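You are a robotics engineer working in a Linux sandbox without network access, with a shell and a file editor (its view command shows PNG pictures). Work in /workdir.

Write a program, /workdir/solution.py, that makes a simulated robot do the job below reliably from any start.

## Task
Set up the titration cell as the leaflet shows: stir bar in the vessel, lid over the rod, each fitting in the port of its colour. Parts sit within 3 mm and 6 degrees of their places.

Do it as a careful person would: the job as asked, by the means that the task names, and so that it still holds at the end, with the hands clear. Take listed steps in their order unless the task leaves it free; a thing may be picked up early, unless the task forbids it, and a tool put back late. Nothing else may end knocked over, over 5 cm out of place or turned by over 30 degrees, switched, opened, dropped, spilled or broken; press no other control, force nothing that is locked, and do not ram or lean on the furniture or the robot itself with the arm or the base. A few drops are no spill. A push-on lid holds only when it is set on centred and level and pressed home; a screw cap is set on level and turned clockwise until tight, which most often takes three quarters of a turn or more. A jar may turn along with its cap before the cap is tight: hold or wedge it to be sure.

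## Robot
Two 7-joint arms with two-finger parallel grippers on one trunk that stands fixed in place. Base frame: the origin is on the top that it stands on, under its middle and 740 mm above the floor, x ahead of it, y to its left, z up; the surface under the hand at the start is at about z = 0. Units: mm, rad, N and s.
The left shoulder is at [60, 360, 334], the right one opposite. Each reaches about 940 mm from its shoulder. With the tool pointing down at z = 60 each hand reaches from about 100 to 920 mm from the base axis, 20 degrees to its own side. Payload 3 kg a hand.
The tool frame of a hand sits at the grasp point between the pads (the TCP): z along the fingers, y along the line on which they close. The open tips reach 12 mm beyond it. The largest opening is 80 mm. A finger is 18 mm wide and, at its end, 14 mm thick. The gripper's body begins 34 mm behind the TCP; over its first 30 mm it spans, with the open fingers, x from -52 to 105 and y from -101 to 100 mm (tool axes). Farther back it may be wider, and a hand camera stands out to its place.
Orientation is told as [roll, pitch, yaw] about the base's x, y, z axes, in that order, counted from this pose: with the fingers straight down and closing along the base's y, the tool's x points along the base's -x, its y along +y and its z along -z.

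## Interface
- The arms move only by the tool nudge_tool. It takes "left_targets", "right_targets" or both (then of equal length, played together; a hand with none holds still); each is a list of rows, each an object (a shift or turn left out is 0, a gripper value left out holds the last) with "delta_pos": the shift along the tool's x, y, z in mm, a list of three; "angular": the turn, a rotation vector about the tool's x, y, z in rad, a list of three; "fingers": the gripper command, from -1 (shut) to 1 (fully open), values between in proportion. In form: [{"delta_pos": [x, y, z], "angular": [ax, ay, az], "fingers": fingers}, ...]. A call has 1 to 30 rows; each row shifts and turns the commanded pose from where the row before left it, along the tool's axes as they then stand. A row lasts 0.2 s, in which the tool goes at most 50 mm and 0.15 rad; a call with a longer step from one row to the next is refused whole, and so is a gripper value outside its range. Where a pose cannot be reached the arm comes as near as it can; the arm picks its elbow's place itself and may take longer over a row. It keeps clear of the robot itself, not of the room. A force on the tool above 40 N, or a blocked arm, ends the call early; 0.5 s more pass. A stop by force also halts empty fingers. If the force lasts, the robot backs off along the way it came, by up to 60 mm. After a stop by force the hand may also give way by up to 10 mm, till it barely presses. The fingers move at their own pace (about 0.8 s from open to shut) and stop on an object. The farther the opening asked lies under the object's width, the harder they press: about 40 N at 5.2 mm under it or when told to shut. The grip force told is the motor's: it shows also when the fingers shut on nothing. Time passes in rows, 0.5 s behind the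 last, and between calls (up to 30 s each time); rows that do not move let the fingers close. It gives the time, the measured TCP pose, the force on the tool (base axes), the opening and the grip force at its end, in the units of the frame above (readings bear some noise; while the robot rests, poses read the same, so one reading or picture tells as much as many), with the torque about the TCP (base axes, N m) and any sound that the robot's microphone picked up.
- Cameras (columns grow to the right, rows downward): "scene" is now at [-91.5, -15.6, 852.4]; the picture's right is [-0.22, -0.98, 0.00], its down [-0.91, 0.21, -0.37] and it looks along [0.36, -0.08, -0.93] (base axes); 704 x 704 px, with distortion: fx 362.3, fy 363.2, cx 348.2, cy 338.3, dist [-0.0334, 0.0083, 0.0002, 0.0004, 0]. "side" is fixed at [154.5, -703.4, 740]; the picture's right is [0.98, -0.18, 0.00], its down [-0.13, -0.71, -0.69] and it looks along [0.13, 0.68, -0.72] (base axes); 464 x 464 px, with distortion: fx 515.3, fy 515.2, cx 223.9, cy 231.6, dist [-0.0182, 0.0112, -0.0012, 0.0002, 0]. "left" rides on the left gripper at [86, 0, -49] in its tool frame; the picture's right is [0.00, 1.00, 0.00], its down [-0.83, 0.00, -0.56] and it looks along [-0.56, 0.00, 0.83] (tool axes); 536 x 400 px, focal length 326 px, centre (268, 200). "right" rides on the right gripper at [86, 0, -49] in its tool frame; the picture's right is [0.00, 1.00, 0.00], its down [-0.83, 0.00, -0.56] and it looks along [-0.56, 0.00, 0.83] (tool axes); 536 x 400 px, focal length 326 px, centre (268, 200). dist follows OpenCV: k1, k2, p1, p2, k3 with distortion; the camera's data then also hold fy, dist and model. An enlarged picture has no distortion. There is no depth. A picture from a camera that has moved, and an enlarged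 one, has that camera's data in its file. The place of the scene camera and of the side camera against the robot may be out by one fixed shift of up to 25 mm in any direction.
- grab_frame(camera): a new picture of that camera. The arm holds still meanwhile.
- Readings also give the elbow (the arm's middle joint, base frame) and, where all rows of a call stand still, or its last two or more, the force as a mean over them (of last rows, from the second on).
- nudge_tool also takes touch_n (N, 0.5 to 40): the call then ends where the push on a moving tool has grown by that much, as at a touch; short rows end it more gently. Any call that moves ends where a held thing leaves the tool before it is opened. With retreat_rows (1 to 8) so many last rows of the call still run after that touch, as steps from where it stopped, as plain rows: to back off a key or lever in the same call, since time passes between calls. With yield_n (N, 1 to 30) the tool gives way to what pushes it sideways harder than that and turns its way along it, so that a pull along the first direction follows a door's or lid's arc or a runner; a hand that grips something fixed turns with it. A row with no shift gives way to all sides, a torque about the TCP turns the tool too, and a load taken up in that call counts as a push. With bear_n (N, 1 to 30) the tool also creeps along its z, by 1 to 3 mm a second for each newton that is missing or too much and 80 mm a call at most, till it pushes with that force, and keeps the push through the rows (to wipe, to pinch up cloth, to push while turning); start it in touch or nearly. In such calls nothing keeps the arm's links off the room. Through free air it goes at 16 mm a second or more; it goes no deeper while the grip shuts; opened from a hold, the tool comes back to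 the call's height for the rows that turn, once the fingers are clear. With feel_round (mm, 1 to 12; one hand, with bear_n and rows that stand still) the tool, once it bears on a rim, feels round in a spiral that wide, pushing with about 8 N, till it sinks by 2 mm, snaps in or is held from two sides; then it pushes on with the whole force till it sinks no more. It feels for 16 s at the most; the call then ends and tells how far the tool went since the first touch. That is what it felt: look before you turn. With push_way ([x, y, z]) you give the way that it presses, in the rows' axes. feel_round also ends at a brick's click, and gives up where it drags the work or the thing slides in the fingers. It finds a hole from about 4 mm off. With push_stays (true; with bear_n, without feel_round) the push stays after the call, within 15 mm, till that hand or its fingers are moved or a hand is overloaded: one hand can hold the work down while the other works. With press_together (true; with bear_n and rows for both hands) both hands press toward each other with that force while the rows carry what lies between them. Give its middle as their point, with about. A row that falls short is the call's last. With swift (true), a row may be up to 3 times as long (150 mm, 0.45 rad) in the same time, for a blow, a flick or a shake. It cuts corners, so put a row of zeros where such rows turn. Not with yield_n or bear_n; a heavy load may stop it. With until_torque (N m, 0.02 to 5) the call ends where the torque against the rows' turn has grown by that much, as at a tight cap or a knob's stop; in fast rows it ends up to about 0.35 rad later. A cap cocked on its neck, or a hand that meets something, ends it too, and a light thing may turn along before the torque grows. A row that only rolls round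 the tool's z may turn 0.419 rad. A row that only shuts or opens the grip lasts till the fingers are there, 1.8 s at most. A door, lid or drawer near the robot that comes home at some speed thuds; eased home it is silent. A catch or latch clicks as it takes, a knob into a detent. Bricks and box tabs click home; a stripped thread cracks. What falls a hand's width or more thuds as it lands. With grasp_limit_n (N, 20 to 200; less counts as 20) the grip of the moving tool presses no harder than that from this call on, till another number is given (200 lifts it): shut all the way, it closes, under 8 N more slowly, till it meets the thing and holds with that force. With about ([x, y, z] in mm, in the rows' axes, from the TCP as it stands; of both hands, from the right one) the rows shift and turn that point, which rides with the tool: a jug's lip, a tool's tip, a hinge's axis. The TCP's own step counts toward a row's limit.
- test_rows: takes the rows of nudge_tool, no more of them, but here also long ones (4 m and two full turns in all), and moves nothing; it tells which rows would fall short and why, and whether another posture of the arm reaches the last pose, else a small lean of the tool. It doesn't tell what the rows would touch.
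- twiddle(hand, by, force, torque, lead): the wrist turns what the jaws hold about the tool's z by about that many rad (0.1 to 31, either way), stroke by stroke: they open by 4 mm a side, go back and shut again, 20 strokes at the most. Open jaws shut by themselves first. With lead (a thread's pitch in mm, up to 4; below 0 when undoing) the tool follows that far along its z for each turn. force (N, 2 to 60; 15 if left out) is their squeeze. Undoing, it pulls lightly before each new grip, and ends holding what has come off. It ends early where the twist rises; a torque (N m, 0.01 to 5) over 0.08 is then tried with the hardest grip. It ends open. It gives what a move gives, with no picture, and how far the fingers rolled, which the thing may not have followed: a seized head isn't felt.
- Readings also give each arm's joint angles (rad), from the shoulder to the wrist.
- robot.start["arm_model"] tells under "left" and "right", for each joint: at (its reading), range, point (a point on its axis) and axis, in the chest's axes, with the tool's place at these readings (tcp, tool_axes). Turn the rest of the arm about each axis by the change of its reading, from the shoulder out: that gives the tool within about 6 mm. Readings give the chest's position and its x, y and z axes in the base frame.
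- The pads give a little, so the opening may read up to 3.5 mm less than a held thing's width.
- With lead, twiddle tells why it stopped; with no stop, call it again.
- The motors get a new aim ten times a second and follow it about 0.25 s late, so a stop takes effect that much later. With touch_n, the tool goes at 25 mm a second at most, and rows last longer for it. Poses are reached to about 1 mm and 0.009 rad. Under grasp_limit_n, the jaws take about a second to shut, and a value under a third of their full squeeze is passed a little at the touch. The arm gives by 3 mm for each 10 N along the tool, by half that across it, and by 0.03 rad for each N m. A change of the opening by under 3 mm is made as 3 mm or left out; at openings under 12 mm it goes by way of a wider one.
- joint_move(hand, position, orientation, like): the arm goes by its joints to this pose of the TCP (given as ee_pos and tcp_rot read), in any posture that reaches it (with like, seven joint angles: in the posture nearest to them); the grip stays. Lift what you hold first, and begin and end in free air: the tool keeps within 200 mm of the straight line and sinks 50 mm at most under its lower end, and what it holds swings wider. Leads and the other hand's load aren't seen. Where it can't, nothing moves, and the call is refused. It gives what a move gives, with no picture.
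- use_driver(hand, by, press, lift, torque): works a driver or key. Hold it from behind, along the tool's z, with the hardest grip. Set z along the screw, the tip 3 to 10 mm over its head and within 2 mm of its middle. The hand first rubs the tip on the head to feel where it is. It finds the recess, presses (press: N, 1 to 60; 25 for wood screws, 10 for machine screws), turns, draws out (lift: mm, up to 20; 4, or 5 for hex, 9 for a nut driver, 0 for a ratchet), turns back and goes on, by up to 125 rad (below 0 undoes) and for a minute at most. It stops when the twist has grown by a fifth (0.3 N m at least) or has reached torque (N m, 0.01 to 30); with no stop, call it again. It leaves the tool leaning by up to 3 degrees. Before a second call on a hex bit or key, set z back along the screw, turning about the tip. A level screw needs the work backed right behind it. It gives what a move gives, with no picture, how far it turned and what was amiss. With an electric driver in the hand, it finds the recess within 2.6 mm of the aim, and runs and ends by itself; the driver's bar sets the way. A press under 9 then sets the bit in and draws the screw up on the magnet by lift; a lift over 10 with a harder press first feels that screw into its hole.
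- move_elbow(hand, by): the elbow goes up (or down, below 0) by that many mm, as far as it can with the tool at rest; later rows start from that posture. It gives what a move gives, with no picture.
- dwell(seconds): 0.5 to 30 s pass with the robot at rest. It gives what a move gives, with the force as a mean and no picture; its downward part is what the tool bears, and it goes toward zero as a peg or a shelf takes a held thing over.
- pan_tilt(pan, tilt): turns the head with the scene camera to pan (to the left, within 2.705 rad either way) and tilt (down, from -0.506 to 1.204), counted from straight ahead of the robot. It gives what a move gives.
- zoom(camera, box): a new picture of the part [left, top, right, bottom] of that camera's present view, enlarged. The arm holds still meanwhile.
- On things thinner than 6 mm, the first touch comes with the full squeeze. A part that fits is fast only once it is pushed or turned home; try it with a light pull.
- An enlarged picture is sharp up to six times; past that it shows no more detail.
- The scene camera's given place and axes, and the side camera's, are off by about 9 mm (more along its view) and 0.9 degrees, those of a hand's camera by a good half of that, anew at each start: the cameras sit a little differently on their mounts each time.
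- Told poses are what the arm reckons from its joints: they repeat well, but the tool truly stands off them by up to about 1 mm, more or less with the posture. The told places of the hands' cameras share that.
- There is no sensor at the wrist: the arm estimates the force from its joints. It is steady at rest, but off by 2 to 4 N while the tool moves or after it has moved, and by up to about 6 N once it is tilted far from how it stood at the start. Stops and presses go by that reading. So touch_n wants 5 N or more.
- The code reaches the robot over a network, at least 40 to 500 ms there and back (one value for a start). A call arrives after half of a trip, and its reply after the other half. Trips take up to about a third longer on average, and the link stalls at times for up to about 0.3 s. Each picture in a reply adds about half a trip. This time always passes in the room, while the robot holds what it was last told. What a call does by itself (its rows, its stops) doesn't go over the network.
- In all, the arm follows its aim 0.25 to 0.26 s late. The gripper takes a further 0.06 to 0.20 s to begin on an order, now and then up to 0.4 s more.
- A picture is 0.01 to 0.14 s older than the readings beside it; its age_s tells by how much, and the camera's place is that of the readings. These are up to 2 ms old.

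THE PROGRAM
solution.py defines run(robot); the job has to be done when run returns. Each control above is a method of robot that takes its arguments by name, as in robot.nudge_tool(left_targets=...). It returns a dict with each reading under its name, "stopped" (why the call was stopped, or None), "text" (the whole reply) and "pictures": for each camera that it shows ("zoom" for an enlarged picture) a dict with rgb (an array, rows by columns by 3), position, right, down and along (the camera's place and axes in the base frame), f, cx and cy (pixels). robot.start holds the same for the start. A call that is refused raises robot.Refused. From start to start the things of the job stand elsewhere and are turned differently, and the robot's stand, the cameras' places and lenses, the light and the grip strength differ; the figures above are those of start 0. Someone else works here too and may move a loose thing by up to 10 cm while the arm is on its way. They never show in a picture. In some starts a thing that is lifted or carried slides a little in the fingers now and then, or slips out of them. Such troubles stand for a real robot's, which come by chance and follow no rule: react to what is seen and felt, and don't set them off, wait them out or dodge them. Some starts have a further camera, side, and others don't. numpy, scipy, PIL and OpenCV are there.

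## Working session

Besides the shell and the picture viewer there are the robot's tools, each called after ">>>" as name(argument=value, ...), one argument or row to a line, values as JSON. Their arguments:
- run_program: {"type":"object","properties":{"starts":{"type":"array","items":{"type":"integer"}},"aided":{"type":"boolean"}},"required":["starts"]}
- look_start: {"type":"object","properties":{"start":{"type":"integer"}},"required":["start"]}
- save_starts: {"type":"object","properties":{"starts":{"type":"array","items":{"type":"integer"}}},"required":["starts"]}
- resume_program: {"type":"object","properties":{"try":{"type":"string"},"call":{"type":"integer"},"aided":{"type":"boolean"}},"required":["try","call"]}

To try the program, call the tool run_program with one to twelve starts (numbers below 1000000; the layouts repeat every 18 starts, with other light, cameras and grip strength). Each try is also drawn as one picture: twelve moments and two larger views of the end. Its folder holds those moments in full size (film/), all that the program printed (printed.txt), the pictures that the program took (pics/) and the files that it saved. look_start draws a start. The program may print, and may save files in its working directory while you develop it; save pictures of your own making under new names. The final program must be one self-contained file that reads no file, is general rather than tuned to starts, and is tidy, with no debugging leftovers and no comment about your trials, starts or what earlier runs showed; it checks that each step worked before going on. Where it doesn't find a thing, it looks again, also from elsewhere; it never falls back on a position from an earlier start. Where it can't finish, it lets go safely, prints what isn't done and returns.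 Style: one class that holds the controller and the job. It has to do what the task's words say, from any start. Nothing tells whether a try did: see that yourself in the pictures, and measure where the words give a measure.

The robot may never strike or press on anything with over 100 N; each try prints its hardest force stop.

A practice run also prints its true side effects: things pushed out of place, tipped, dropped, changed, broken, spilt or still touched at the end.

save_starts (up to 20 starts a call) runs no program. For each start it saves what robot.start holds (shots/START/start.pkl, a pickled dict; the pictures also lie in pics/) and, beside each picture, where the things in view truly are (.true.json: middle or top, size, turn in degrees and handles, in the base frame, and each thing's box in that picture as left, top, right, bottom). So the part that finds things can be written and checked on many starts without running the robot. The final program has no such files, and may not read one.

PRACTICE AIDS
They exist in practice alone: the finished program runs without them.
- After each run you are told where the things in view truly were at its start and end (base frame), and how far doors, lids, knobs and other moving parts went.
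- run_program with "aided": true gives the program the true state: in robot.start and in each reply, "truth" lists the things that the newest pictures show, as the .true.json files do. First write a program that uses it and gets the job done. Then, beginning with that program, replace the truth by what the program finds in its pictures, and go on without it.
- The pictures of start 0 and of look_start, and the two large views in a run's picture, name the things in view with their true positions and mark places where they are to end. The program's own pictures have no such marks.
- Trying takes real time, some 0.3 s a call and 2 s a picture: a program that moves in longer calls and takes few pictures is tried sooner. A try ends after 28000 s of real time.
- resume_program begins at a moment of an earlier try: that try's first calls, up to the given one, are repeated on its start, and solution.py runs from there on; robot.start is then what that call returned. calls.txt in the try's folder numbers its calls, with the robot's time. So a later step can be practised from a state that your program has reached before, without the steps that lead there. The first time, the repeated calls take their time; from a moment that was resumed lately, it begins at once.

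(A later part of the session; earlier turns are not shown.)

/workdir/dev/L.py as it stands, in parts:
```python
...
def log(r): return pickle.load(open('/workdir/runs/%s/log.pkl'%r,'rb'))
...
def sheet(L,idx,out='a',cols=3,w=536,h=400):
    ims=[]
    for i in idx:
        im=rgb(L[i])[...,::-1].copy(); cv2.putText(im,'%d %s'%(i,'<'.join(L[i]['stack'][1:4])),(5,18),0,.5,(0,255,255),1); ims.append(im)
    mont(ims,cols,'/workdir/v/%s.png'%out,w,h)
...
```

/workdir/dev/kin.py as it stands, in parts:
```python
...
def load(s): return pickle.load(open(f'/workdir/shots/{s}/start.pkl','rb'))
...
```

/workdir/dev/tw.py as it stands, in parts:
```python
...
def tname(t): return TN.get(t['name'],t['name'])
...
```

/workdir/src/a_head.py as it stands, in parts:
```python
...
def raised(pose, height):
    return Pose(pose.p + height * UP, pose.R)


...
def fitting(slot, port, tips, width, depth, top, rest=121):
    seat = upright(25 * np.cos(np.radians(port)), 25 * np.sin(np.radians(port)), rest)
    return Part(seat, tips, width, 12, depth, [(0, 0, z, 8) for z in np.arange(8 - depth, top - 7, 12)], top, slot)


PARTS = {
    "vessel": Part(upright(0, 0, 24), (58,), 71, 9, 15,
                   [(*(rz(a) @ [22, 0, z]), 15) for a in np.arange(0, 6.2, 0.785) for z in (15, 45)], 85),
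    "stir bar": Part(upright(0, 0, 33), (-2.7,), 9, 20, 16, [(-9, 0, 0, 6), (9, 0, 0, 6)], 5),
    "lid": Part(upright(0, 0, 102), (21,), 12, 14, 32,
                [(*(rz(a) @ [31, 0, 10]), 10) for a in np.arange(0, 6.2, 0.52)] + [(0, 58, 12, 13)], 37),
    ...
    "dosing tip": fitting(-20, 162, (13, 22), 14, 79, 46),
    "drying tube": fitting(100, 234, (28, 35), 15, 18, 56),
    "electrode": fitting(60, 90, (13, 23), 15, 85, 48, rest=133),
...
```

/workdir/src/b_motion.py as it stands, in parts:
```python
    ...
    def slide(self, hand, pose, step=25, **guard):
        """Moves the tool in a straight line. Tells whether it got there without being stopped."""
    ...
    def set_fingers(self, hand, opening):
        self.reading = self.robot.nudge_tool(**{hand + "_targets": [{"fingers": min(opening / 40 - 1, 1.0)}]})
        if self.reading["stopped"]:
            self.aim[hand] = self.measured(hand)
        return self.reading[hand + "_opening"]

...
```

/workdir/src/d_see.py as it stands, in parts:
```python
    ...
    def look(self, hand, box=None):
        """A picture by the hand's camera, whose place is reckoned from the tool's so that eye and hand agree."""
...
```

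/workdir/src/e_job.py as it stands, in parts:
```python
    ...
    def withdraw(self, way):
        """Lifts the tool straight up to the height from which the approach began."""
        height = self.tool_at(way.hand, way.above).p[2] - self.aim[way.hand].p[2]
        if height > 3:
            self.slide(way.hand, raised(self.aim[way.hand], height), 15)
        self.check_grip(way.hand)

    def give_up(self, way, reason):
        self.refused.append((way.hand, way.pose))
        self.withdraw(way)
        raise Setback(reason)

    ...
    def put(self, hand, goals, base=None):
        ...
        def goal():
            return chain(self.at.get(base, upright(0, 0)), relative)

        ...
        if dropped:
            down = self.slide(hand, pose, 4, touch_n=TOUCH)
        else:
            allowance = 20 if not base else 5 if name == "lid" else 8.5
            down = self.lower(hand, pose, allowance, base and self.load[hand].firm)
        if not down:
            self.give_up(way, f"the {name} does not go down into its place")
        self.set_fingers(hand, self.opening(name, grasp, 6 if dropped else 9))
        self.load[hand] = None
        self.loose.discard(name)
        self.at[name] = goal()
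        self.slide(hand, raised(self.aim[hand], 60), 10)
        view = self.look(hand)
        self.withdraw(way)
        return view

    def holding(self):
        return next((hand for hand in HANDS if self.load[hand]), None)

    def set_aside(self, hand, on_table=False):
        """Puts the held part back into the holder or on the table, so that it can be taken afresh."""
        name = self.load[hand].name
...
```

>>> run_program(
  starts=[91,93,94,96,98,99,101,103,104,105,106,107],
  aided=true,
)

```text
start 91: the program ran to its end; ended at 442 s after 275 calls; force stops 0; side effects: none; picture: runs/023_start91/film.png
truly, at the start (base frame, mm): cell stand middle [402.0, 312.0, 70.0], turned -121.0 degrees; titration vessel middle [202.0, 300.0, 43.0], turned 165.0 degrees; long stir bar middle [508.0, 554.0, 5.0], turned 59.0 degrees; cell lid middle [281.0, 499.0, 19.0], turned 119.0 degrees; electrode sleeve middle [198.0, 148.0, 98.0], turned -104.0 degrees; glass electrode middle [159.0, -8.0, 79.0], turned -104.0 degrees; dosing tip middle [178.0, 70.0, 81.0], turned -104.0 degrees; temperature probe middle [168.0, 31.0, 83.0], turned -104.0 degrees; drying tube middle [149.0, -46.0, 117.0], turned -104.0 degrees; port stopper middle [188.0, 109.0, 107.0], turned -104.0 degrees; leaflet middle [613.0, 223.0, 133.0], turned -88.0 degrees
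truly, at the end (base frame, mm): cell stand middle [402.0, 312.0, 70.0], turned -121.0 degrees; titration vessel middle [391.0, 319.0, 67.0], turned -1.0 degrees; long stir bar middle [392.0, 318.0, 33.0], turned 59.0 degrees; cell lid middle [404.0, 311.0, 121.0], turned -121.0 degrees; electrode sleeve middle [413.0, 306.0, 121.0], turned -61.0 degrees; glass electrode middle [413.0, 306.0, 114.0], turned -76.0 degrees; dosing tip middle [411.0, 335.0, 105.0], turned -131.0 degrees; temperature probe middle [386.0, 294.0, 107.0], turned -91.0 degrees; drying tube middle [381.0, 342.0, 140.0], turned -151.0 degrees; port stopper middle [366.0, 316.0, 131.0], turned 19.0 degrees
vessel: the fingers cannot come down beside the vessel
vessel: the fingers cannot come down beside the vessel
bar 0.6 1 true 0.8 0
lid: the lid slipped out of the fingers
lid: the lid is not where it was
The cell is set up.
t 442.2 calls 275 pics 84 cpu 91

start 93: the program ran to its end; ended at 479 s after 291 calls; force stops 0; side effects: none; picture: runs/023_start93/film.png
truly, at the start (base frame, mm): cell stand middle [400.0, -61.0, 70.0], turned -156.0 degrees; titration vessel middle [416.0, 239.0, 43.0], turned 66.0 degrees; long stir bar middle [195.0, 210.0, 5.0], turned 20.0 degrees; cell lid middle [190.0, 405.0, 19.0], turned 175.0 degrees; electrode sleeve middle [170.0, 42.0, 98.0], turned -87.0 degrees; glass electrode middle [179.0, -117.0, 79.0], turned -87.0 degrees; dosing tip middle [174.0, -37.0, 81.0], turned -87.0 degrees; temperature probe middle [176.0, -77.0, 83.0], turned -87.0 degrees; drying tube middle [181.0, -157.0, 117.0], turned -87.0 degrees; port stopper middle [172.0, 3.0, 107.0], turned -87.0 degrees; leaflet middle [618.0, 78.0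, 133.0], turned -92.0 degrees; leaflet middle [622.0, -590.0, 133.0], turned -90.0 degrees; keeper disc middle [418.0, -425.0, 12.0], turned -90.0 degrees
truly, at the end (base frame, mm): cell stand middle [400.0, -61.0, 70.0], turned -156.0 degrees; titration vessel middle [396.0, -50.0, 67.0], turned 57.0 degrees; long stir bar middle [395.0, -50.0, 33.0], turned 24.0 degrees; cell lid middle [401.0, -63.0, 121.0], turned -155.0 degrees; electrode sleeve middle [405.0, -72.0, 121.0], turned -64.0 degrees; glass electrode middle [405.0, -72.0, 114.0], turned 145.0 degrees; dosing tip middle [420.0, -46.0, 105.0], turned -97.0 degrees; temperature probe middle [377.0, -66.0, 107.0], turned -141.0 degrees; drying tube middle [400.0, -24.0, 140.0], turned 174.0 degrees; port stopper middle [373.0, -37.0, 131.0], turned -35.0 degrees
stir bar: the stir bar slipped out of the fingers
bar 0.6 0 true 1.2 0
lid: the lid slipped out of the fingers
lid: the lid slipped out of the fingers
lid: the lid is not where it was
slid lid False [-0.8  0.3  1. ] [0. 4. 2.] call 147
slid dosing tip True [0.  0.  7.3] [0. 0. 0.] call 237
The cell is set up.
t 478.6 calls 291 pics 84 cpu 109

start 94: the program ran to its end; ended at 549 s after 321 calls; force stops 0; side effects: none; picture: runs/023_start94/film.png
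truly, at the start (base frame, mm): cell stand middle [408.0, 224.0, 70.0], turned 58.0 degrees; titration vessel middle [166.0, 515.0, 43.0], turned 152.0 degrees; long stir bar middle [158.0, 675.0, 5.0], turned -1.0 degrees; cell lid middle [324.0, 493.0, 19.0], turned -138.0 degrees; electrode sleeve middle [236.0, 327.0, 98.0], turned -91.0 degrees; glass electrode middle [233.0, 167.0, 79.0], turned -91.0 degrees; dosing tip middle [234.0, 247.0, 81.0], turned -91.0 degrees; temperature probe middle [233.0, 207.0, 83.0], turned -91.0 degrees; drying tube middle [232.0, 127.0, 117.0], turned -91.0 degrees; port stopper middle [235.0, 287.0, 107.0], turned -91.0 degrees; leaflet middle [619.0, 394.0, 133.0], turned -91.0 degrees; fitting holder middle [234.0, 227.0, 49.0], turned -91.0 degrees; keeper disc middle [418.0, -125.0, 12.0], turned -90.0 degrees
truly, at the end (base frame, mm): cell stand middle [408.0, 224.0, 70.0], turned 58.0 degrees; titration vessel middle [420.0, 217.0, 67.0], turned 61.0 degrees; long stir bar middle [419.0, 217.0, 33.0], turned 59.0 degrees; cell lid middle [407.0, 225.0, 121.0], turned 59.0 degrees; electrode sleeve middle [398.0, 230.0, 121.0], turned -75.0 degrees; glass electrode middle [398.0, 230.0, 114.0], turned 74.0 degrees; dosing tip middle [401.0, 201.0, 105.0], turned -152.0 degrees; temperature probe middle [425.0, 241.0, 107.0], turned -76.0 degrees; drying tube middle [507.0, 174.0, 8.0], turned -3.0 degrees; port stopper middle [445.0, 219.0, 131.0], turned 132.0 degrees
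bar 1.1 2 true 0.5 0
misfit drying tube None call 241
misfit drying tube None call 244
misfit drying tube None call 247
search drying tube call 247
The drying tube was put in its place, but is not seen there.
t 548.9 calls 321 pics 93 cpu 133

start 96: the program ran to its end; ended at 633 s after 321 calls; force stops 0; side effects: none; picture: runs/023_start96/film.png
truly, at the start (base frame, mm): cell stand middle [315.0, 126.0, 70.0], turned -126.0 degrees; titration vessel middle [459.0, 354.0, 43.0], turned 89.0 degrees; long stir bar middle [162.0, 136.0, 5.0], turned 172.0 degrees; cell lid middle [265.0, 440.0, 19.0], turned -164.0 degrees; electrode sleeve middle [256.0, -7.0, 98.0], turned -88.0 degrees; glass electrode middle [261.0, -167.0, 79.0], turned -88.0 degrees; dosing tip middle [259.0, -87.0, 81.0], turned -88.0 degrees; temperature probe middle [260.0, -127.0, 83.0], turned -88.0 degrees; drying tube middle [263.0, -207.0, 117.0], turned -88.0 degrees; port stopper middle [257.0, -47.0, 107.0], turned -88.0 degrees; leaflet middle [582.0, -35.0, 133.0], turned -95.0 degrees; keeper disc middle [418.0, -425.0, 12.0], turned -90.0 degrees; leaflet middle [622.0, -590.0, 133.0], turned -90.0 degrees
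truly, at the end (base frame, mm): cell stand middle [315.0, 126.0, 70.0], turned -126.0 degrees; titration vessel middle [305.0, 133.0, 67.0], turned 80.0 degrees; long stir bar middle [305.0, 133.0, 33.0], turned 53.0 degrees; cell lid middle [317.0, 124.0, 121.0], turned -127.0 degrees; electrode sleeve middle [325.0, 118.0, 121.0], turned -36.0 degrees; glass electrode middle [325.0, 118.0, 114.0], turned -141.0 degrees; dosing tip middle [326.0, 147.0, 105.0], turned -91.0 degrees; temperature probe middle [297.0, 109.0, 107.0], turned -97.0 degrees; drying tube middle [125.0, 15.0, 8.0], turned -81.0 degrees; port stopper middle [280.0, 133.0, 131.0], turned -163.0 degrees
search vessel call 74
vessel: the vessel is not where it was
bar 0.4 1 true 0.4 0
lower lid 3 True call 154
misfit drying tube None call 266
misfit drying tube None call 268
misfit drying tube None call 270
search drying tube call 270
The drying tube was put in its place, but is not seen there.
t 633.0 calls 321 pics 92 cpu 101

start 98: the program ran to its end; ended at 491 s after 286 calls; force stops 0; side effects: none; picture: runs/023_start98/film.png
truly, at the start (base frame, mm): cell stand middle [380.0, 46.0, 70.0], turned -98.0 degrees; titration vessel middle [150.0, 65.0, 43.0], turned 38.0 degrees; long stir bar middle [194.0, 282.0, 5.0], turned 6.0 degrees; cell lid middle [343.0, 211.0, 19.0], turned 140.0 degrees; electrode sleeve middle [233.0, -62.0, 98.0], turned -120.0 degrees; glass electrode middle [154.0, -202.0, 79.0], turned -120.0 degrees; dosing tip middle [193.0, -132.0, 81.0], turned -120.0 degrees; temperature probe middle [174.0, -167.0, 83.0], turned -120.0 degrees; drying tube middle [134.0, -236.0, 117.0], turned -120.0 degrees; port stopper middle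 [213.0, -97.0, 107.0], turned -120.0 degrees; leaflet middle [593.0, 116.0, 133.0], turned -84.0 degrees; keeper disc middle [418.0, -425.0, 12.0], turned -90.0 degrees; leaflet middle [621.0, -590.0, 133.0], turned -90.0 degrees
truly, at the end (base frame, mm): cell stand middle [380.0, 46.0, 70.0], turned -98.0 degrees; titration vessel middle [368.0, 48.0, 67.0], turned 57.0 degrees; long stir bar middle [367.0, 48.0, 33.0], turned -98.0 degrees; cell lid middle [382.0, 47.0, 121.0], turned -99.0 degrees; electrode sleeve middle [391.0, 45.0, 121.0], turned -27.0 degrees; glass electrode middle [391.0, 45.0, 114.0], turned -99.0 degrees; dosing tip middle [378.0, 72.0, 105.0], turned 35.0 degrees; temperature probe middle [371.0, 25.0, 107.0], turned 94.0 degrees; drying tube middle [349.0, 67.0, 140.0], turned 66.0 degrees; port stopper middle [345.0, 37.0, 131.0], turned 1.0 degrees
search vessel call 61
vessel: the vessel is not where it was
bar 1.8 2 true 0.7 0
temperature probe: the temperature probe slipped out of the fingers
The cell is set up.
t 490.9 calls 286 pics 87 cpu 102

start 99: the program ran to its end; ended at 691 s after 322 calls; force stops 0; side effects: none; picture: runs/023_start99/film.png
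truly, at the start (base frame, mm): cell stand middle [395.0, 381.0, 70.0], turned 45.0 degrees; titration vessel middle [421.0, 671.0, 43.0], turned 171.0 degrees; long stir bar middle [242.0, 639.0, 5.0], turned -123.0 degrees; cell lid middle [187.0, 504.0, 19.0], turned 122.0 degrees; electrode sleeve middle [211.0, 237.0, 98.0], turned -118.0 degrees; glass electrode middle [137.0, 96.0, 79.0], turned -118.0 degrees; dosing tip middle [174.0, 167.0, 81.0], turned -118.0 degrees; temperature probe middle [156.0, 131.0, 83.0], turned -118.0 degrees; drying tube middle [119.0, 60.0, 117.0], turned -118.0 degrees; port stopper middle [193.0, 202.0, 107.0], turned -118.0 degrees; leaflet middle [622.0, 350.0, 133.0], turned -90.0 degrees; keeper disc middle [418.0, -125.0, 12.0], turned -90.0 degrees; leaflet middle [622.0, -290.0, 133.0], turned -90.0 degrees
truly, at the end (base frame, mm): cell stand middle [395.0, 381.0, 70.0], turned 45.0 degrees; titration vessel middle [404.0, 373.0, 67.0], turned -117.0 degrees; long stir bar middle [403.0, 373.0, 33.0], turned 45.0 degrees; cell lid middle [393.0, 384.0, 121.0], turned 46.0 degrees; electrode sleeve middle [385.0, 391.0, 121.0], turned 165.0 degrees; glass electrode middle [385.0, 391.0, 114.0], turned 45.0 degrees; dosing tip middle [381.0, 362.0, 105.0], turned -145.0 degrees; temperature probe middle [415.0, 396.0, 107.0], turned 58.0 degrees; drying tube middle [487.0, -121.0, 8.0], turned -18.0 degrees; port stopper middle [428.0, 370.0, 131.0], turned 61.0 degrees
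bar 0.8 1 true 0.9 0
misfit drying tube None call 246
misfit drying tube None call 249
misfit drying tube None call 253
search drying tube call 253
The drying tube was put in its place, but is not seen there.
t 690.3 calls 322 pics 93 cpu 121

start 101: the program ran to its end; ended at 527 s after 308 calls; force stops 0; side effects: none; picture: runs/023_start101/film.png
truly, at the start (base frame, mm): cell stand middle [247.0, 62.0, 70.0], turned -78.0 degrees; titration vessel middle [404.0, 79.0, 43.0], turned -171.0 degrees; long stir bar middle [430.0, 201.0, 5.0], turned -114.0 degrees; cell lid middle [388.0, 365.0, 19.0], turned 168.0 degrees; electrode sleeve middle [291.0, -74.0, 98.0], turned -60.0 degrees; glass electrode middle [372.0, -212.0, 79.0], turned -60.0 degrees; dosing tip middle [331.0, -143.0, 81.0], turned -60.0 degrees; temperature probe middle [352.0, -177.0, 83.0], turned -60.0 degrees; drying tube middle [392.0, -246.0, 117.0], turned -60.0 degrees; port stopper middle [311.0, -108.0, 107.0], turned -60.0 degrees; leaflet middle [606.0, 3.0, 133.0], turned -86.0 degrees; leaflet middle [622.0, -590.0, 133.0], turned -90.0 degrees; keeper disc middle [418.0, -425.0, 12.0], turned -90.0 degrees; fitting holder middle [342.0, -160.0, 49.0], turned -60.0 degrees; slotted carrier middle [273.0, -425.0, 18.0], turned -90.0 degrees
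truly, at the end (base frame, mm): cell stand middle [247.0, 62.0, 70.0], turned -78.0 degrees; titration vessel middle [236.0, 60.0, 67.0], turned -100.0 degrees; long stir bar middle [236.0, 60.0, 33.0], turned -77.0 degrees; cell lid middle [250.0, 63.0, 121.0], turned -79.0 degrees; electrode sleeve middle [261.0, 65.0, 121.0], turned 161.0 degrees; glass electrode middle [261.0, 65.0, 114.0], turned -79.0 degrees; dosing tip middle [239.0, 85.0, 105.0], turned -83.0 degrees; temperature probe middle [248.0, 38.0, 107.0], turned 178.0 degrees; drying tube middle [489.0, -759.0, 8.0], turned -173.0 degrees; port stopper middle [219.0, 41.0, 131.0], turned -159.0 degrees
search vessel call 59
vessel: the vessel is not where it was
bar 0.6 1 true 1.4 0
lid: the lid slipped out of the fingers
lid: the lid is not where it was
misfit drying tube None call 247
misfit drying tube None call 250
misfit drying tube None call 253
search drying tube call 253
The drying tube was put in its place, but is not seen there.
t 527.1 calls 308 pics 96 cpu 101

start 103: the program ran to its end; ended at 404 s after 265 calls; force stops 0; side effects: none; picture: runs/023_start103/film.png
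truly, at the start (base frame, mm): cell stand middle [416.0, -11.0, 70.0], turned 0.0 degrees; titration vessel middle [246.0, 65.0, 43.0], turned 122.0 degrees; long stir bar middle [344.0, 93.0, 5.0], turned -120.0 degrees; cell lid middle [388.0, 357.0, 19.0], turned -48.0 degrees; electrode sleeve middle [218.0, -100.0, 98.0], turned -97.0 degrees; glass electrode middle [200.0, -259.0, 79.0], turned -97.0 degrees; dosing tip middle [209.0, -179.0, 81.0], turned -97.0 degrees; temperature probe middle [204.0, -219.0, 83.0], turned -97.0 degrees; drying tube middle [195.0, -298.0, 117.0], turned -97.0 degrees; port stopper middle [214.0, -139.0, 107.0], turned -97.0 degrees; leaflet middle [603.0, 83.0, 133.0], turned -89.0 degrees; keeper disc middle [418.0, -475.0, 12.0], turned -90.0 degrees; leaflet middle [622.0, -640.0, 133.0], turned -90.0 degrees; slotted carrier middle [273.0, -475.0, 18.0], turned -90.0 degrees; basket foot middle [278.0, -640.0, 74.0], turned -90.0 degrees; steel coupon middle [453.0, -825.0, 39.0], turned -90.0 degrees
truly, at the end (base frame, mm): cell stand middle [416.0, -11.0, 70.0], turned 0.0 degrees; titration vessel middle [417.0, -24.0, 67.0], turned -105.0 degrees; long stir bar middle [418.0, -23.0, 33.0], turned 1.0 degrees; cell lid middle [417.0, -9.0, 121.0], turned 2.0 degrees; electrode sleeve middle [417.0, 1.0, 121.0], turned -103.0 degrees; glass electrode middle [416.0, 0.0, 114.0], turned -133.0 degrees; dosing tip middle [393.0, -17.0, 105.0], turned -73.0 degrees; temperature probe middle [442.0, -15.0, 107.0], turned 78.0 degrees; drying tube middle [404.0, -45.0, 140.0], turned -163.0 degrees; port stopper middle [434.0, -44.0, 131.0], turned -40.0 degrees
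bar 1.1 -1 true 1.1 1
The cell is set up.
t 403.5 calls 265 pics 76 cpu 86

start 104: the program ran to its end; ended at 461 s after 261 calls; force stops 0; side effects: none; picture: runs/023_start104/film.png
truly, at the start (base frame, mm): cell stand middle [174.0, 198.0, 70.0], turned -130.0 degrees; titration vessel middle [317.0, 423.0, 43.0], turned -172.0 degrees; long stir bar middle [468.0, 370.0, 5.0], turned 71.0 degrees; cell lid middle [352.0, 293.0, 19.0], turned -95.0 degrees; electrode sleeve middle [275.0, 16.0, 98.0], turned -75.0 degrees; glass electrode middle [316.0, -138.0, 79.0], turned -75.0 degrees; dosing tip middle [296.0, -61.0, 81.0], turned -75.0 degrees; temperature probe middle [306.0, -100.0, 83.0], turned -75.0 degrees; drying tube middle [327.0, -177.0, 117.0], turned -75.0 degrees; port stopper middle [286.0, -22.0, 107.0], turned -75.0 degrees; leaflet middle [622.0, 150.0, 133.0], turned -90.0 degrees; fitting holder middle [301.0, -80.0, 49.0], turned -75.0 degrees; keeper disc middle [418.0, -325.0, 12.0], turned -90.0 degrees
truly, at the end (base frame, mm): cell stand middle [174.0, 198.0, 70.0], turned -130.0 degrees; titration vessel middle [165.0, 207.0, 67.0], turned -119.0 degrees; long stir bar middle [165.0, 206.0, 33.0], turned 50.0 degrees; cell lid middle [176.0, 197.0, 121.0], turned -131.0 degrees; electrode sleeve middle [184.0, 191.0, 121.0], turned -9.0 degrees; glass electrode middle [184.0, 192.0, 115.0], turned -146.0 degrees; dosing tip middle [186.0, 220.0, 105.0], turned 19.0 degrees; temperature probe middle [155.0, 184.0, 107.0], turned -86.0 degrees; drying tube middle [159.0, 231.0, 140.0], turned -26.0 degrees; port stopper middle [140.0, 209.0, 131.0], turned -164.0 degrees
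calib stand False [0. 0.]
calib holder True [ 0.59 -0.08]
bar 0.6 1 true 0.6 0
The cell is set up.
t 461.2 calls 261 pics 82 cpu 116

start 105: the program ran to its end; ended at 452 s after 281 calls; force stops 0; side effects: none; picture: runs/023_start105/film.png
truly, at the start (base frame, mm): cell stand middle [414.0, 196.0, 70.0], turned -54.0 degrees; titration vessel middle [209.0, 253.0, 43.0], turned 2.0 degrees; long stir bar middle [466.0, 422.0, 5.0], turned -20.0 degrees; cell lid middle [133.0, 490.0, 19.0], turned 119.0 degrees; electrode sleeve middle [224.0, 116.0, 98.0], turned -84.0 degrees; glass electrode middle [239.0, -43.0, 79.0], turned -84.0 degrees; dosing tip middle [232.0, 36.0, 81.0], turned -84.0 degrees; temperature probe middle [235.0, -3.0, 83.0], turned -85.0 degrees; drying tube middle [243.0, -83.0, 117.0], turned -84.0 degrees; port stopper middle [228.0, 76.0, 107.0], turned -84.0 degrees; leaflet middle [622.0, 250.0, 133.0], turned -90.0 degrees
truly, at the end (base frame, mm): cell stand middle [414.0, 196.0, 70.0], turned -54.0 degrees; titration vessel middle [404.0, 190.0, 67.0], turned -124.0 degrees; long stir bar middle [404.0, 190.0, 33.0], turned -54.0 degrees; cell lid middle [416.0, 199.0, 121.0], turned -55.0 degrees; electrode sleeve middle [425.0, 204.0, 121.0], turned -116.0 degrees; glass electrode middle [425.0, 204.0, 114.0], turned -9.0 degrees; dosing tip middle [396.0, 214.0, 105.0], turned 74.0 degrees; temperature probe middle [424.0, 176.0, 107.0], turned -175.0 degrees; drying tube middle [378.0, 190.0, 140.0], turned -99.0 degrees; port stopper middle [395.0, 166.0, 131.0], turned -88.0 degrees
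stir bar: the stir bar slipped out of the fingers
bar 0.6 -0 true 1.4 0
The cell is set up.
t 452.1 calls 281 pics 78 cpu 92

start 106: the program ran to its end; ended at 587 s after 316 calls; force stops 0; side effects: none; picture: runs/023_start106/film.png
truly, at the start (base frame, mm): cell stand middle [268.0, 165.0, 70.0], turned -173.0 degrees; titration vessel middle [121.0, -131.0, 43.0], turned -135.0 degrees; long stir bar middle [90.0, 192.0, 5.0], turned 55.0 degrees; cell lid middle [248.0, 411.0, 19.0], turned -93.0 degrees; electrode sleeve middle [235.0, -38.0, 98.0], turned -71.0 degrees; glass electrode middle [288.0, -189.0, 79.0], turned -71.0 degrees; dosing tip middle [261.0, -114.0, 81.0], turned -71.0 degrees; temperature probe middle [274.0, -151.0, 83.0], turned -71.0 degrees; drying tube middle [301.0, -227.0, 117.0], turned -71.0 degrees; port stopper middle [248.0, -76.0, 107.0], turned -71.0 degrees; leaflet middle [518.0, -104.0, 133.0], turned -96.0 degrees; fitting holder middle [268.0, -133.0, 49.0], turned -71.0 degrees
truly, at the end (base frame, mm): cell stand middle [268.0, 165.0, 70.0], turned -173.0 degrees; titration vessel middle [266.0, 178.0, 67.0], turned -84.0 degrees; long stir bar middle [267.0, 177.0, 33.0], turned -174.0 degrees; cell lid middle [269.0, 163.0, 121.0], turned -174.0 degrees; electrode sleeve middle [270.0, 153.0, 121.0], turned -52.0 degrees; glass electrode middle [270.0, 153.0, 114.0], turned 6.0 degrees; dosing tip middle [292.0, 172.0, 105.0], turned -95.0 degrees; temperature probe middle [244.0, 167.0, 107.0], turned 51.0 degrees; drying tube middle [279.0, 199.0, 140.0], turned 6.0 degrees; port stopper middle [250.0, 196.0, 131.0], turned -28.0 degrees
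search vessel call 25
vessel: the vessel is not where it was
bar 0.8 -2 true 0.6 -1
lower sleeve 3 True call 198
The cell is set up.
t 587.3 calls 316 pics 87 cpu 109

start 107: the program ran to its end; ended at 600 s after 336 calls; force stops 0; side effects: none; picture: runs/023_start107/film.png
truly, at the start (base frame, mm): cell stand middle [190.0, 75.0, 70.0], turned 61.0 degrees; titration vessel middle [107.0, 225.0, 43.0], turned 105.0 degrees; long stir bar middle [213.0, 266.0, 5.0], turned 70.0 degrees; cell lid middle [374.0, 142.0, 19.0], turned 154.0 degrees; electrode sleeve middle [346.0, -23.0, 98.0], turned -68.0 degrees; glass electrode middle [405.0, -172.0, 79.0], turned -68.0 degrees; dosing tip middle [375.0, -97.0, 81.0], turned -68.0 degrees; temperature probe middle [390.0, -135.0, 83.0], turned -68.0 degrees; drying tube middle [419.0, -209.0, 117.0], turned -68.0 degrees; port stopper middle [361.0, -60.0, 107.0], turned -68.0 degrees; leaflet middle [596.0, 51.0, 133.0], turned -88.0 degrees; leaflet middle [622.0, -590.0, 133.0], turned -90.0 degrees; keeper disc middle [418.0, -425.0, 12.0], turned -90.0 degrees
truly, at the end (base frame, mm): cell stand middle [190.0, 75.0, 70.0], turned 61.0 degrees; titration vessel middle [201.0, 69.0, 67.0], turned 164.0 degrees; long stir bar middle [201.0, 68.0, 33.0], turned -117.0 degrees; cell lid middle [188.0, 76.0, 121.0], turned 61.0 degrees; electrode sleeve middle [179.0, 81.0, 121.0], turned -60.0 degrees; glass electrode middle [179.0, 81.0, 114.0], turned -177.0 degrees; dosing tip middle [182.0, 52.0, 105.0], turned -73.0 degrees; temperature probe middle [206.0, 93.0, 107.0], turned 133.0 degrees; drying tube middle [211.0, 46.0, 140.0], turned 16.0 degrees; port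 stopper middle [226.0, 72.0, 131.0], turned -19.0 degrees
bar 10.4 2 true 10.4 0
bar 0.0 2 true 0.9 2
temperature probe: the temperature probe slipped out of the fingers
electrode: the electrode slipped out of the fingers
The cell is set up.
t 600.0 calls 336 pics 94 cpu 103
```

```bash
cd /workdir/dev; cat w1.py; cat tr.py; cat L.py | head -80; python3 tr.py 023_start94 222 242 "drying tube"
```

```text
from S import *
# in-hand true pose of the load along a run
r=sys.argv[1]; L=log(r); a,b=int(sys.argv[2]),int(sys.argv[3]); last=None
for i,e in list(enumerate(L))[a:b]:
    if 'state' in e: c=cell(e)
    if 'state' not in e: 
        if e.get('reply',{}).get('stopped') or 'out of reach' in e.get('reply',{}).get('text',''):
            h='left' if 'left_targets' in e['args'] or e['args'].get('hand')=='left' else 'right'; R=e['reply']
            print(i,'<'.join(e['stack'][1:3]),R[h+'_ee_pos'],R[h+'_ft_force'],(R['stopped'] or R['text'][R['text'].find('out of reach'):])[:110])
        continue
    h=e['args']['camera']; ld=c.load[h]; T=truth(e)
    if ld and ld.name in T and e['call']!='zoom':
        t=T[ld.name]; tool=c.measured(h); p=chain(tool,ld.pose); P=PARTS[ld.name]
        mid={'vessel':[0,0,42.5],'lid':[0,15,18.5],'stir bar':[0,0,0]}.get(ld.name,[0,0,(P.top-P.depth)/2])
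        d=tool.R.T@(np.array(t['centre'])+c.offset['left']-(p.p+p.R@mid))
        print(i,e['stack'][2],ld.name,'t',e['t'],'centre err (tool)',d.round(1),'true tilt',t['tilt'],'believed %.0f'%np.degrees(np.arccos(min(1,p.R[2,2]))),'tool tilt %.0f'%np.degrees(np.arccos(-tool.R[2,2])),'open',c.reading[h+'_opening'])
from L import *
L=log(sys.argv[1]); a,b=int(sys.argv[2]),int(sys.argv[3]); name=sys.argv[4] if len(sys.argv)>4 else 'zzz'
for i,e in list(enumerate(L))[a:b]:
    r=e.get('reply',{}); t=[t for t in r.get('truth',None) or [] if name in t['name']]
    h=e['args'].get('hand') or e['args'].get('camera') or ('left' if 'left_targets' in e['args'] else 'right')
    f=lambda k,d=0:' '.join('%.*f'%(d,v) for v in np.atleast_1d(r[h+k])) if h+k in r else ''
    print(i,e['call'][:4],h[0],'<'.join(e['stack'][1:3]),e.get('t'),'|',f('_ee_pos',1),'|',f('_tcp_rot',2),'|',f('_opening',1),'F',f('_ft_force'),[('%d %d %d'%tuple(x['centre']),x['yaw'],x['tilt']) for x in t] or '',(r.get('stopped') or '')[:70], e.get('refused',''),r.get('sound',''))
import sys,time,pickle,glob,os; sys.path.insert(0,'/workdir/dev')
_f=['src/a_head.py','src/b_motion.py','src/c_plan.py']+(['src/d_see.py'] if os.path.exists('/workdir/src/d_see.py') else [])+['src/e_job.py','dev/tw.py']
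exec(compile(''.join(open('/workdir/'+f).read() for f in _f),'sol','exec'))
from mont import mont
np.set_printoptions(precision=2,suppress=True,linewidth=200)
def unplain(x):
    if isinstance(x,tuple) and len(x)==3 and isinstance(x[0],str) and x[0]=='NT': return globals()[x[1]](*[unplain(v) for v in x[2]])
    if isinstance(x,dict): return {k:unplain(v) for k,v in x.items()}
    if isinstance(x,list): return [unplain(v) for v in x]
    return x
def log(r): return pickle.load(open('/workdir/runs/%s/log.pkl'%r,'rb'))
def rgb(e): return cv2.imdecode(e['pic']['png'],1)
class Rb: pass
def cell(e):
    st=unplain(e['state']); r=Rb(); r.start=st['reading']; c=TitrationCell(r); vars(c).update(st); return c
def sheet(L,idx,out='a',cols=3,w=536,h=400):
    ims=[]
    for i in idx:
        im=rgb(L[i])[...,::-1].copy(); cv2.putText(im,'%d %s'%(i,'<'.join(L[i]['stack'][1:4])),(5,18),0,.5,(0,255,255),1); ims.append(im)
    mont(ims,cols,'/workdir/v/%s.png'%out,w,h)
def pics(L): return [i for i,e in enumerate(L) if 'pic' in e]
222 grab r close_in<take 377.4 |  |  |  F  [('232 127 117', -91.0, 0)]   
223 nudg r close_in<take 378.5 | 230.8 127.2 198.1 | -0.00 0.00 1.55 | 27.2 F 2 -1 -0 [('232 127 117', -91.0, 0)]   
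224 grab r close_in<take 378.5 |  |  |  F  [('232 127 117', -91.0, 0)]   
225 nudg r close_in<take 379.6 | 232.0 127.2 198.2 | -0.00 0.00 1.55 | 27.2 F 2 -1 -0 [('232 127 117', -91.0, 0)]   
226 nudg r take<install 382.7 | 231.5 127.5 138.4 | -0.00 0.00 1.55 | 27.2 F 3 -2 0 [('232 127 117', -91.0, 0)]   
227 nudg r take<install 383.7 | 231.4 127.5 138.4 | -0.00 0.00 1.55 | 14.1 F 2 -2 1 [('232 127 117', -91.0, 1)]   
228 nudg r withdraw<take 385.5 | 231.6 127.2 218.3 | -0.00 0.00 1.55 | 14.1 F 1 -2 1 [('232 127 197', -91.0, 1)]   
229 grab r take<install 385.5 |  |  |  F  [('232 127 197', -91.0, 1)]   
230 join l reach<come_above 386.7 | 338.2 360.0 743.2 | -0.00 0.21 0.00 | 21.1 F 0 2 -0 [('232 128 197', -91.0, 0)]   
231 join r reach<come_above 388.6 | 365.7 159.1 374.0 | -0.01 0.08 0.81 | 14.1 F 2 -1 -0 [('365 158 353', -134.0, 5)]   
232 join r reach<come_above 389.9 | 428.7 194.1 221.1 | 0.00 0.00 0.50 | 14.1 F 2 -2 0 [('429 194 200', -152.0, 1)]   
233 grab r close_in<put 389.9 |  |  |  F  [('429 194 200', -152.0, 1)]   
234 nudg r close_in<put 391.5 | 429.2 194.7 191.0 | 0.00 -0.00 0.50 | 14.1 F 2 -3 0 [('430 195 170', -152.0, 1)]   
235 grab r close_in<put 391.5 |  |  |  F  [('430 195 169', -152.0, 1)]   
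236 nudg r close_in<put 392.9 | 429.0 194.6 190.9 | 0.00 -0.00 0.50 | 14.1 F 1 -2 -0 [('430 195 170', -152.0, 1)]   
237 nudg r lower<lower 395.6 | 429.4 194.9 161.3 | 0.00 -0.00 0.50 | 14.1 F 0 -1 1 [('430 195 140', -152.0, 1)] stopped in row 10 (right hand): the force on the tool changed by as mu  
238 nudg r put<install 396.6 | 429.4 194.9 161.3 | 0.00 -0.00 0.50 | 24.0 F 0 -0 1 [('431 193 141', -152.0, 6)]   
239 nudg r put<install 398.4 | 429.0 194.2 220.9 | 0.00 -0.00 0.50 | 24.0 F 1 -2 1 [('431 192 200', -152.0, 6)]   
240 grab r put<install 398.4 |  |  |  F  [('431 192 200', -152.0, 6)]   
241 join l reach<look_at 400.4 | 338.2 360.1 743.2 | -0.00 0.21 0.00 | 21.1 F 0 2 -0 [('431 192 200', -152.0, 6)]   
```

```bash
cd /workdir/dev; python3 tr.py 023_start96 258 267 "drying tube"; python3 tr.py 023_start99 238 247 "drying tube"; python3 tr.py 023_start101 238 248 "drying tube"; python3 - <<'E'
from L import *
L=log('023_start94'); sheet(L,[229,235,240,243,246],'a',cols=3)
print(L[238]['reply']['text']); print(L[239]['reply']['text'])
E
```

```text
258 grab l close_in<put 514.7 |  |  |  F  [('297 156 200', 40.0, 1)]   
259 nudg l close_in<put 517.0 | 297.4 157.1 191.5 | 0.00 0.00 0.43 | 14.1 F 2 -0 -0 [('297 157 170', 40.0, 1)]   
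260 grab l close_in<put 517.0 |  |  |  F  [('297 157 170', 40.0, 1)]   
261 nudg l close_in<put 519.0 | 297.3 157.1 191.6 | 0.00 0.00 0.43 | 14.1 F 2 -0 -0 [('297 157 170', 40.0, 1)]   
262 nudg l lower<lower 521.7 | 297.7 157.1 161.3 | 0.00 0.00 0.43 | 14.1 F 2 -0 0 [('298 157 140', 40.0, 1)] stopped in row 9 (left hand): the force on the tool changed by as much  
263 nudg l put<install 523.0 | 297.7 157.1 161.3 | 0.00 0.00 0.43 | 24.3 F 2 -1 -0 [('297 159 141', 40.0, 6)]   
264 nudg l put<install 525.1 | 297.4 157.0 221.0 | 0.00 0.00 0.43 | 24.3 F 1 -1 1 [('296 159 200', 40.0, 5)]   
265 grab l put<install 525.1 |  |  |  F  [('296 160 201', 40.0, 5)]   
266 join l reach<look_at 528.1 | 303.3 160.4 258.7 | -0.00 0.25 0.52 | 24.3 F 0 -1 -0 [('297 160 239', 45.0, 15)]   
238 grab r close_in<put 510.1 |  |  |  F  [('408 349 200', -149.0, 1)]   
239 nudg r close_in<put 513.3 | 407.9 349.5 190.5 | 0.00 -0.00 0.27 | 14.3 F 1 -0 -1 [('408 349 170', -149.0, 1)]   
240 grab r close_in<put 513.3 |  |  |  F  [('408 349 170', -149.0, 1)]   
241 nudg r close_in<put 515.5 | 407.4 349.1 191.3 | 0.00 -0.01 0.27 | 14.3 F 1 -1 -0 [('408 349 170', -149.0, 1)]   
242 nudg r lower<lower 518.6 | 408.1 349.5 161.1 | 0.00 -0.00 0.27 | 14.3 F 2 -0 1 [('408 349 140', -149.0, 1)] stopped in row 10 (right hand): the force on the tool changed by as mu  
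243 nudg r put<install 520.4 | 407.3 348.9 161.1 | 0.00 -0.00 0.28 | 24.1 F 2 0 0 [('407 351 141', -149.0, 6)]   
244 nudg r put<install 522.6 | 407.8 349.2 221.0 | 0.00 -0.00 0.28 | 24.1 F 2 -0 -2 [('407 352 201', -149.0, 5)]   
245 grab r put<install 522.6 |  |  |  F  [('407 352 201', -149.0, 5)]   
246 join l reach<look_at 525.0 | 338.2 360.1 743.2 | -0.00 0.21 0.00 | 23.1 F -1 -1 1 [('407 352 201', -149.0, 5)]   
238 join r reach<come_above 415.9 | 213.6 71.0 220.5 | -0.00 0.00 1.25 | 14.3 F -1 1 -2 [('214 71 200', 56.0, 0)]   
239 grab r close_in<put 415.9 |  |  |  F  [('214 71 199', 56.0, 0)]   
240 nudg r close_in<put 417.7 | 213.4 70.4 191.0 | -0.00 0.00 1.25 | 14.3 F -1 -0 -0 [('214 71 170', 56.0, 0)]   
241 grab r close_in<put 417.7 |  |  |  F  [('214 71 170', 56.0, 0)]   
242 nudg r close_in<put 419.3 | 213.4 70.4 191.1 | -0.00 0.00 1.25 | 14.3 F -1 -0 -0 [('214 71 170', 56.0, 0)]   
243 nudg r lower<lower 421.8 | 213.0 70.4 161.3 | -0.00 0.00 1.25 | 14.3 F -1 0 0 [('213 71 140', 56.0, 1)] stopped in row 9 (right hand): the force on the tool changed by as muc  
244 nudg r put<install 422.9 | 213.0 70.3 161.2 | 0.00 0.00 1.25 | 24.2 F -1 -0 -1 [('211 71 141', 56.0, 6)]   
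245 nudg r put<install 424.8 | 213.9 69.7 221.2 | 0.00 0.00 1.25 | 24.2 F -1 -2 -1 [('211 71 201', 57.0, 5)]   
246 grab r put<install 424.8 |  |  |  F  [('211 71 200', 57.0, 5)]   
247 join l reach<look_at 427.0 | 338.3 360.1 742.6 | -0.00 0.21 0.00 | 23.2 F 0 -2 -0 [('211 71 200', 57.0, 5)]   
t: 396.6
left_ee_pos: [338.2, 360.1, 743.2]
left_tcp_rot: [-0.002, 0.206, 0.002]
left_ft_force: [0.5, 1.7, -0.5]
left_mean force: [0.51, 1.75, -0.51]
left_torque: [-0.4, -0.06, 0.3]
left_opening: 21.1
left_grasp_force: 0.0
left_joint angles: [-0.021, -0.3, 0.012, 1.199, 0.005, 2.449, -0.003]
left_elbow: [44.9, 359.0, 660.0]
right_ee_pos: [429.4, 194.9, 161.3]
right_tcp_rot: [0.002, -0.002, 0.497]
right_ft_force: [0.5, -0.5, 0.6]
right_mean force: [0.44, -0.48, 0.77]
right_torque: [0.01, -0.04, 0.09]
right_opening: 24.0
right_grasp_force: 0.1
right_joint angles: [0.932, 0.55, 0.058, 1.744, -0.04, 0.845, 0.51]
right_elbow: [197.0, -168.0, 559.9]
right joints allow a turn about the tool's z of: [2.094, -4.538]
chest position: [0.1, 0.0, 334.0]
chest axes: [[1.0, 0.0, 0.0], [0.0, 1.0, 0.0], [0.0, 0.0, 1.0]]
head pan, tilt: [0.843, 0.871]
t: 398.4
left_ee_pos: [338.2, 360.1, 743.2]
left_tcp_rot: [-0.002, 0.206, 0.002]
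left_ft_force: [0.6, 1.8, -0.6]
left_torque: [-0.42, -0.04, 0.3]
left_opening: 21.1
left_grasp_force: 0.0
left_joint angles: [-0.021, -0.3, 0.012, 1.199, 0.007, 2.449, -0.003]
left_elbow: [44.9, 359.0, 660.0]
right_ee_pos: [429.0, 194.2, 220.9]
right_tcp_rot: [0.002, -0.002, 0.497]
right_ft_force: [0.7, -1.5, 1.1]
right_torque: [0.11, -0.01, 0.01]
right_opening: 24.0
right_grasp_force: 0.1
right_joint angles: [0.925, 0.464, 0.066, 1.716, -0.035, 0.958, 0.508]
right_elbow: [184.9, -185.1, 580.0]
right joints allow a turn about the tool's z of: [1.745, -4.538]
chest position: [0.1, 0.0, 334.0]
chest axes: [[1.0, 0.0, 0.0], [0.0, 1.0, 0.0], [0.0, 0.0, 1.0]]
head pan, tilt: [0.843, 0.871]
```

View /workdir/v/a.png

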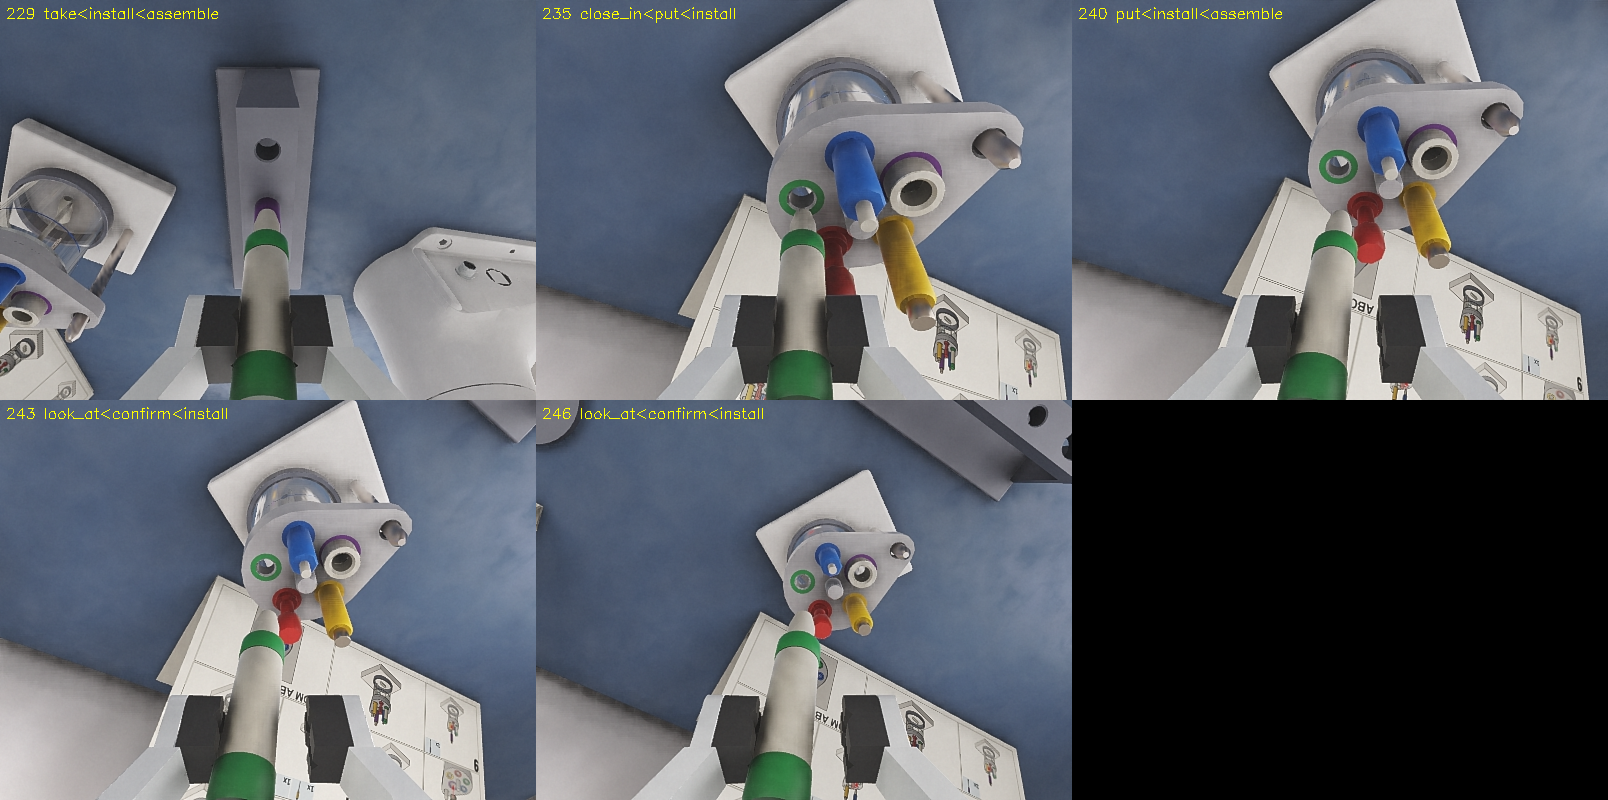

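```bash
cd /workdir/dev; cat > z1.py <<'E'
from L import *
# release of each fitting: grip height, opening, tilt after release, rise after lift
name=sys.argv[2]; P=PARTS[name]
for d in sorted(glob.glob('/workdir/runs/'+sys.argv[1])):
    r=os.path.basename(d)
    if not os.path.exists(d+'/log.pkl'): continue
    L=log(r); T=None; prev=None; o=[]
    for i,e in enumerate(L):
        R=e.get('reply',{}); t=[t for t in R.get('truth',None) or [] if tname(t)==name]
        if e['stack'][0]=='set_fingers' and e['stack'][1]=='put' and t and prev:
            h='left' if 'left_targets' in e['args'] else 'right'; Q=L[i-1]['reply']
            if np.hypot(*(np.array(Q[h+'_ee_pos'][:2])-t[0]['centre'][:2]))<14 and abs(Q[h+'_opening']-P.width)<3 and abs(Q[h+'_ee_pos'][2]-t[0]['centre'][2])<70:
                n=[t for t in L[i+1]['reply'].get('truth',None) or [] if tname(t)==name]
                sh=prev['centre'][2]-(P.top-P.depth)/2
                o.append('%d h%.1f lean%.2f op%.1f tilt%d>%d rise%.0f'%(i,Q[h+'_ee_pos'][2]-sh,np.hypot(*Q[h+'_tcp_rot'][:2]),Q[h+'_opening'],prev['tilt'],t[0]['tilt'],(n[0]['centre'][2]-t[0]['centre'][2]) if n else -99))
        if t: prev=t[0]
    print(r,*o,sep=' | ')
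E
OMP_NUM_THREADS=1 python3 z1.py '02*' "drying tube"
```

```text
020_start54 | 330 h46.8 lean0.00 op15.0 tilt0>0 rise0
020_start55 | 325 h47.3 lean0.00 op15.2 tilt0>0 rise0
020_start56 | 219 h49.5 lean0.25 op15.0 tilt0>0 rise0
020_start57 | 293 h47.2 lean0.00 op15.3 tilt0>0 rise0
020_start58 | 492 h47.3 lean0.00 op15.4 tilt1>0 rise0
020_start59 | 290 h49.9 lean0.50 op14.8 tilt1>0 rise0
020_start60 | 289 h46.8 lean0.00 op15.0 tilt0>0 rise0
020_start61
020_start62
020_start63 | 248 h47.2 lean0.00 op15.0 tilt1>0 rise0
020_start64
020_start65 | 220 h47.1 lean0.00 op15.1 tilt1>0 rise0
021_start58 | 241 h47.1 lean0.00 op15.4 tilt0>0 rise0
021_start61 | 225 h47.2 lean0.00 op15.2 tilt0>0 rise0
021_start62 | 258 h49.9 lean0.50 op14.9 tilt0>0 rise0
021_start64 | 268 h49.5 lean0.25 op14.8 tilt0>0 rise0
021_start66 | 326 h47.0 lean0.00 op14.8 tilt0>0 rise0
021_start67 | 216 h50.4 lean0.25 op15.0 tilt1>0 rise0
021_start68 | 264 h49.4 lean0.25 op15.1 tilt0>0 rise0
021_start69 | 238 h47.0 lean0.00 op15.4 tilt0>0 rise0
021_start70 | 259 h49.4 lean0.25 op15.0 tilt0>0 rise0
021_start71 | 329 h47.3 lean0.00 op15.4 tilt0>0 rise0
022_start72 | 245 h40.3 lean0.00 op14.4 tilt0>0 rise0
022_start74 | 226 h42.7 lean0.25 op15.0 tilt0>0 rise0
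022_start77 | 237 h42.6 lean0.50 op15.0 tilt1>0 rise0
022_start79 | 247 h40.3 lean0.00 op14.5 tilt1>0 rise0
022_start82 | 354 h42.4 lean0.25 op15.0 tilt0>0 rise0
022_start84 | 263 h39.5 lean0.00 op14.6 tilt0>0 rise0
023_start101 | 244 h40.3 lean0.00 op14.3 tilt1>6 rise60
023_start103 | 236 h42.3 lean0.25 op15.0 tilt0>0 rise0
023_start104 | 235 h42.3 lean0.25 op14.8 tilt0>0 rise0
023_start105 | 253 h40.0 lean0.00 op14.3 tilt0>0 rise0
023_start106 | 288 h42.3 lean0.25 op14.9 tilt0>0 rise0
023_start107 | 301 h39.8 lean0.00 op14.4 tilt0>0 rise0
023_start91 | 249 h40.3 lean0.00 op14.3 tilt0>0 rise0
023_start93 | 265 h40.0 lean0.00 op14.3 tilt0>0 rise0
023_start94 | 238 h40.3 lean0.00 op14.1 tilt1>6 rise59
023_start96 | 263 h40.3 lean0.00 op14.1 tilt1>6 rise59
023_start98 | 260 h42.4 lean0.50 op15.0 tilt0>0 rise0
023_start99 | 243 h40.1 lean0.00 op14.3 tilt1>6 rise60
```

```bash
cd /workdir; python3 - <<'E'
def sub(f,a,b):
    s=open(f).read(); assert s.count(a)==1,(f,a,s.count(a)); open(f,'w').write(s.replace(a,b))
sub('src/a_head.py','fitting(100, 234, (28, 35),','fitting(100, 234, (33, 36),')
f='src/e_job.py'
sub(f,'''        self.load[hand] = None
        self.loose.discard(name)
        self.at[name] = goal()
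        self.slide(hand, raised(self.aim[hand], 60), 10)
        view = self.look(hand)
        self.withdraw(way)
        return view
''','''        self.slide(hand, raised(self.aim[hand], 60), 10)
        view = self.look(hand)
        if self.set_fingers(hand, 0) > 3:
            self.give_up(way, f"the {name} came up again with the open fingers")
        self.load[hand] = None
        self.loose.discard(name)
        self.at[name] = goal()
        self.withdraw(way)
        return view
''')
E
cd dev; python3 - <<'E'
from L import *
L=log('023_start91')
idx=[i for i,e in enumerate(L) if e['stack'][1]=='give_up' or e['stack'][2]=='give_up']
print(idx)
E
```

```text
[58, 66]
```

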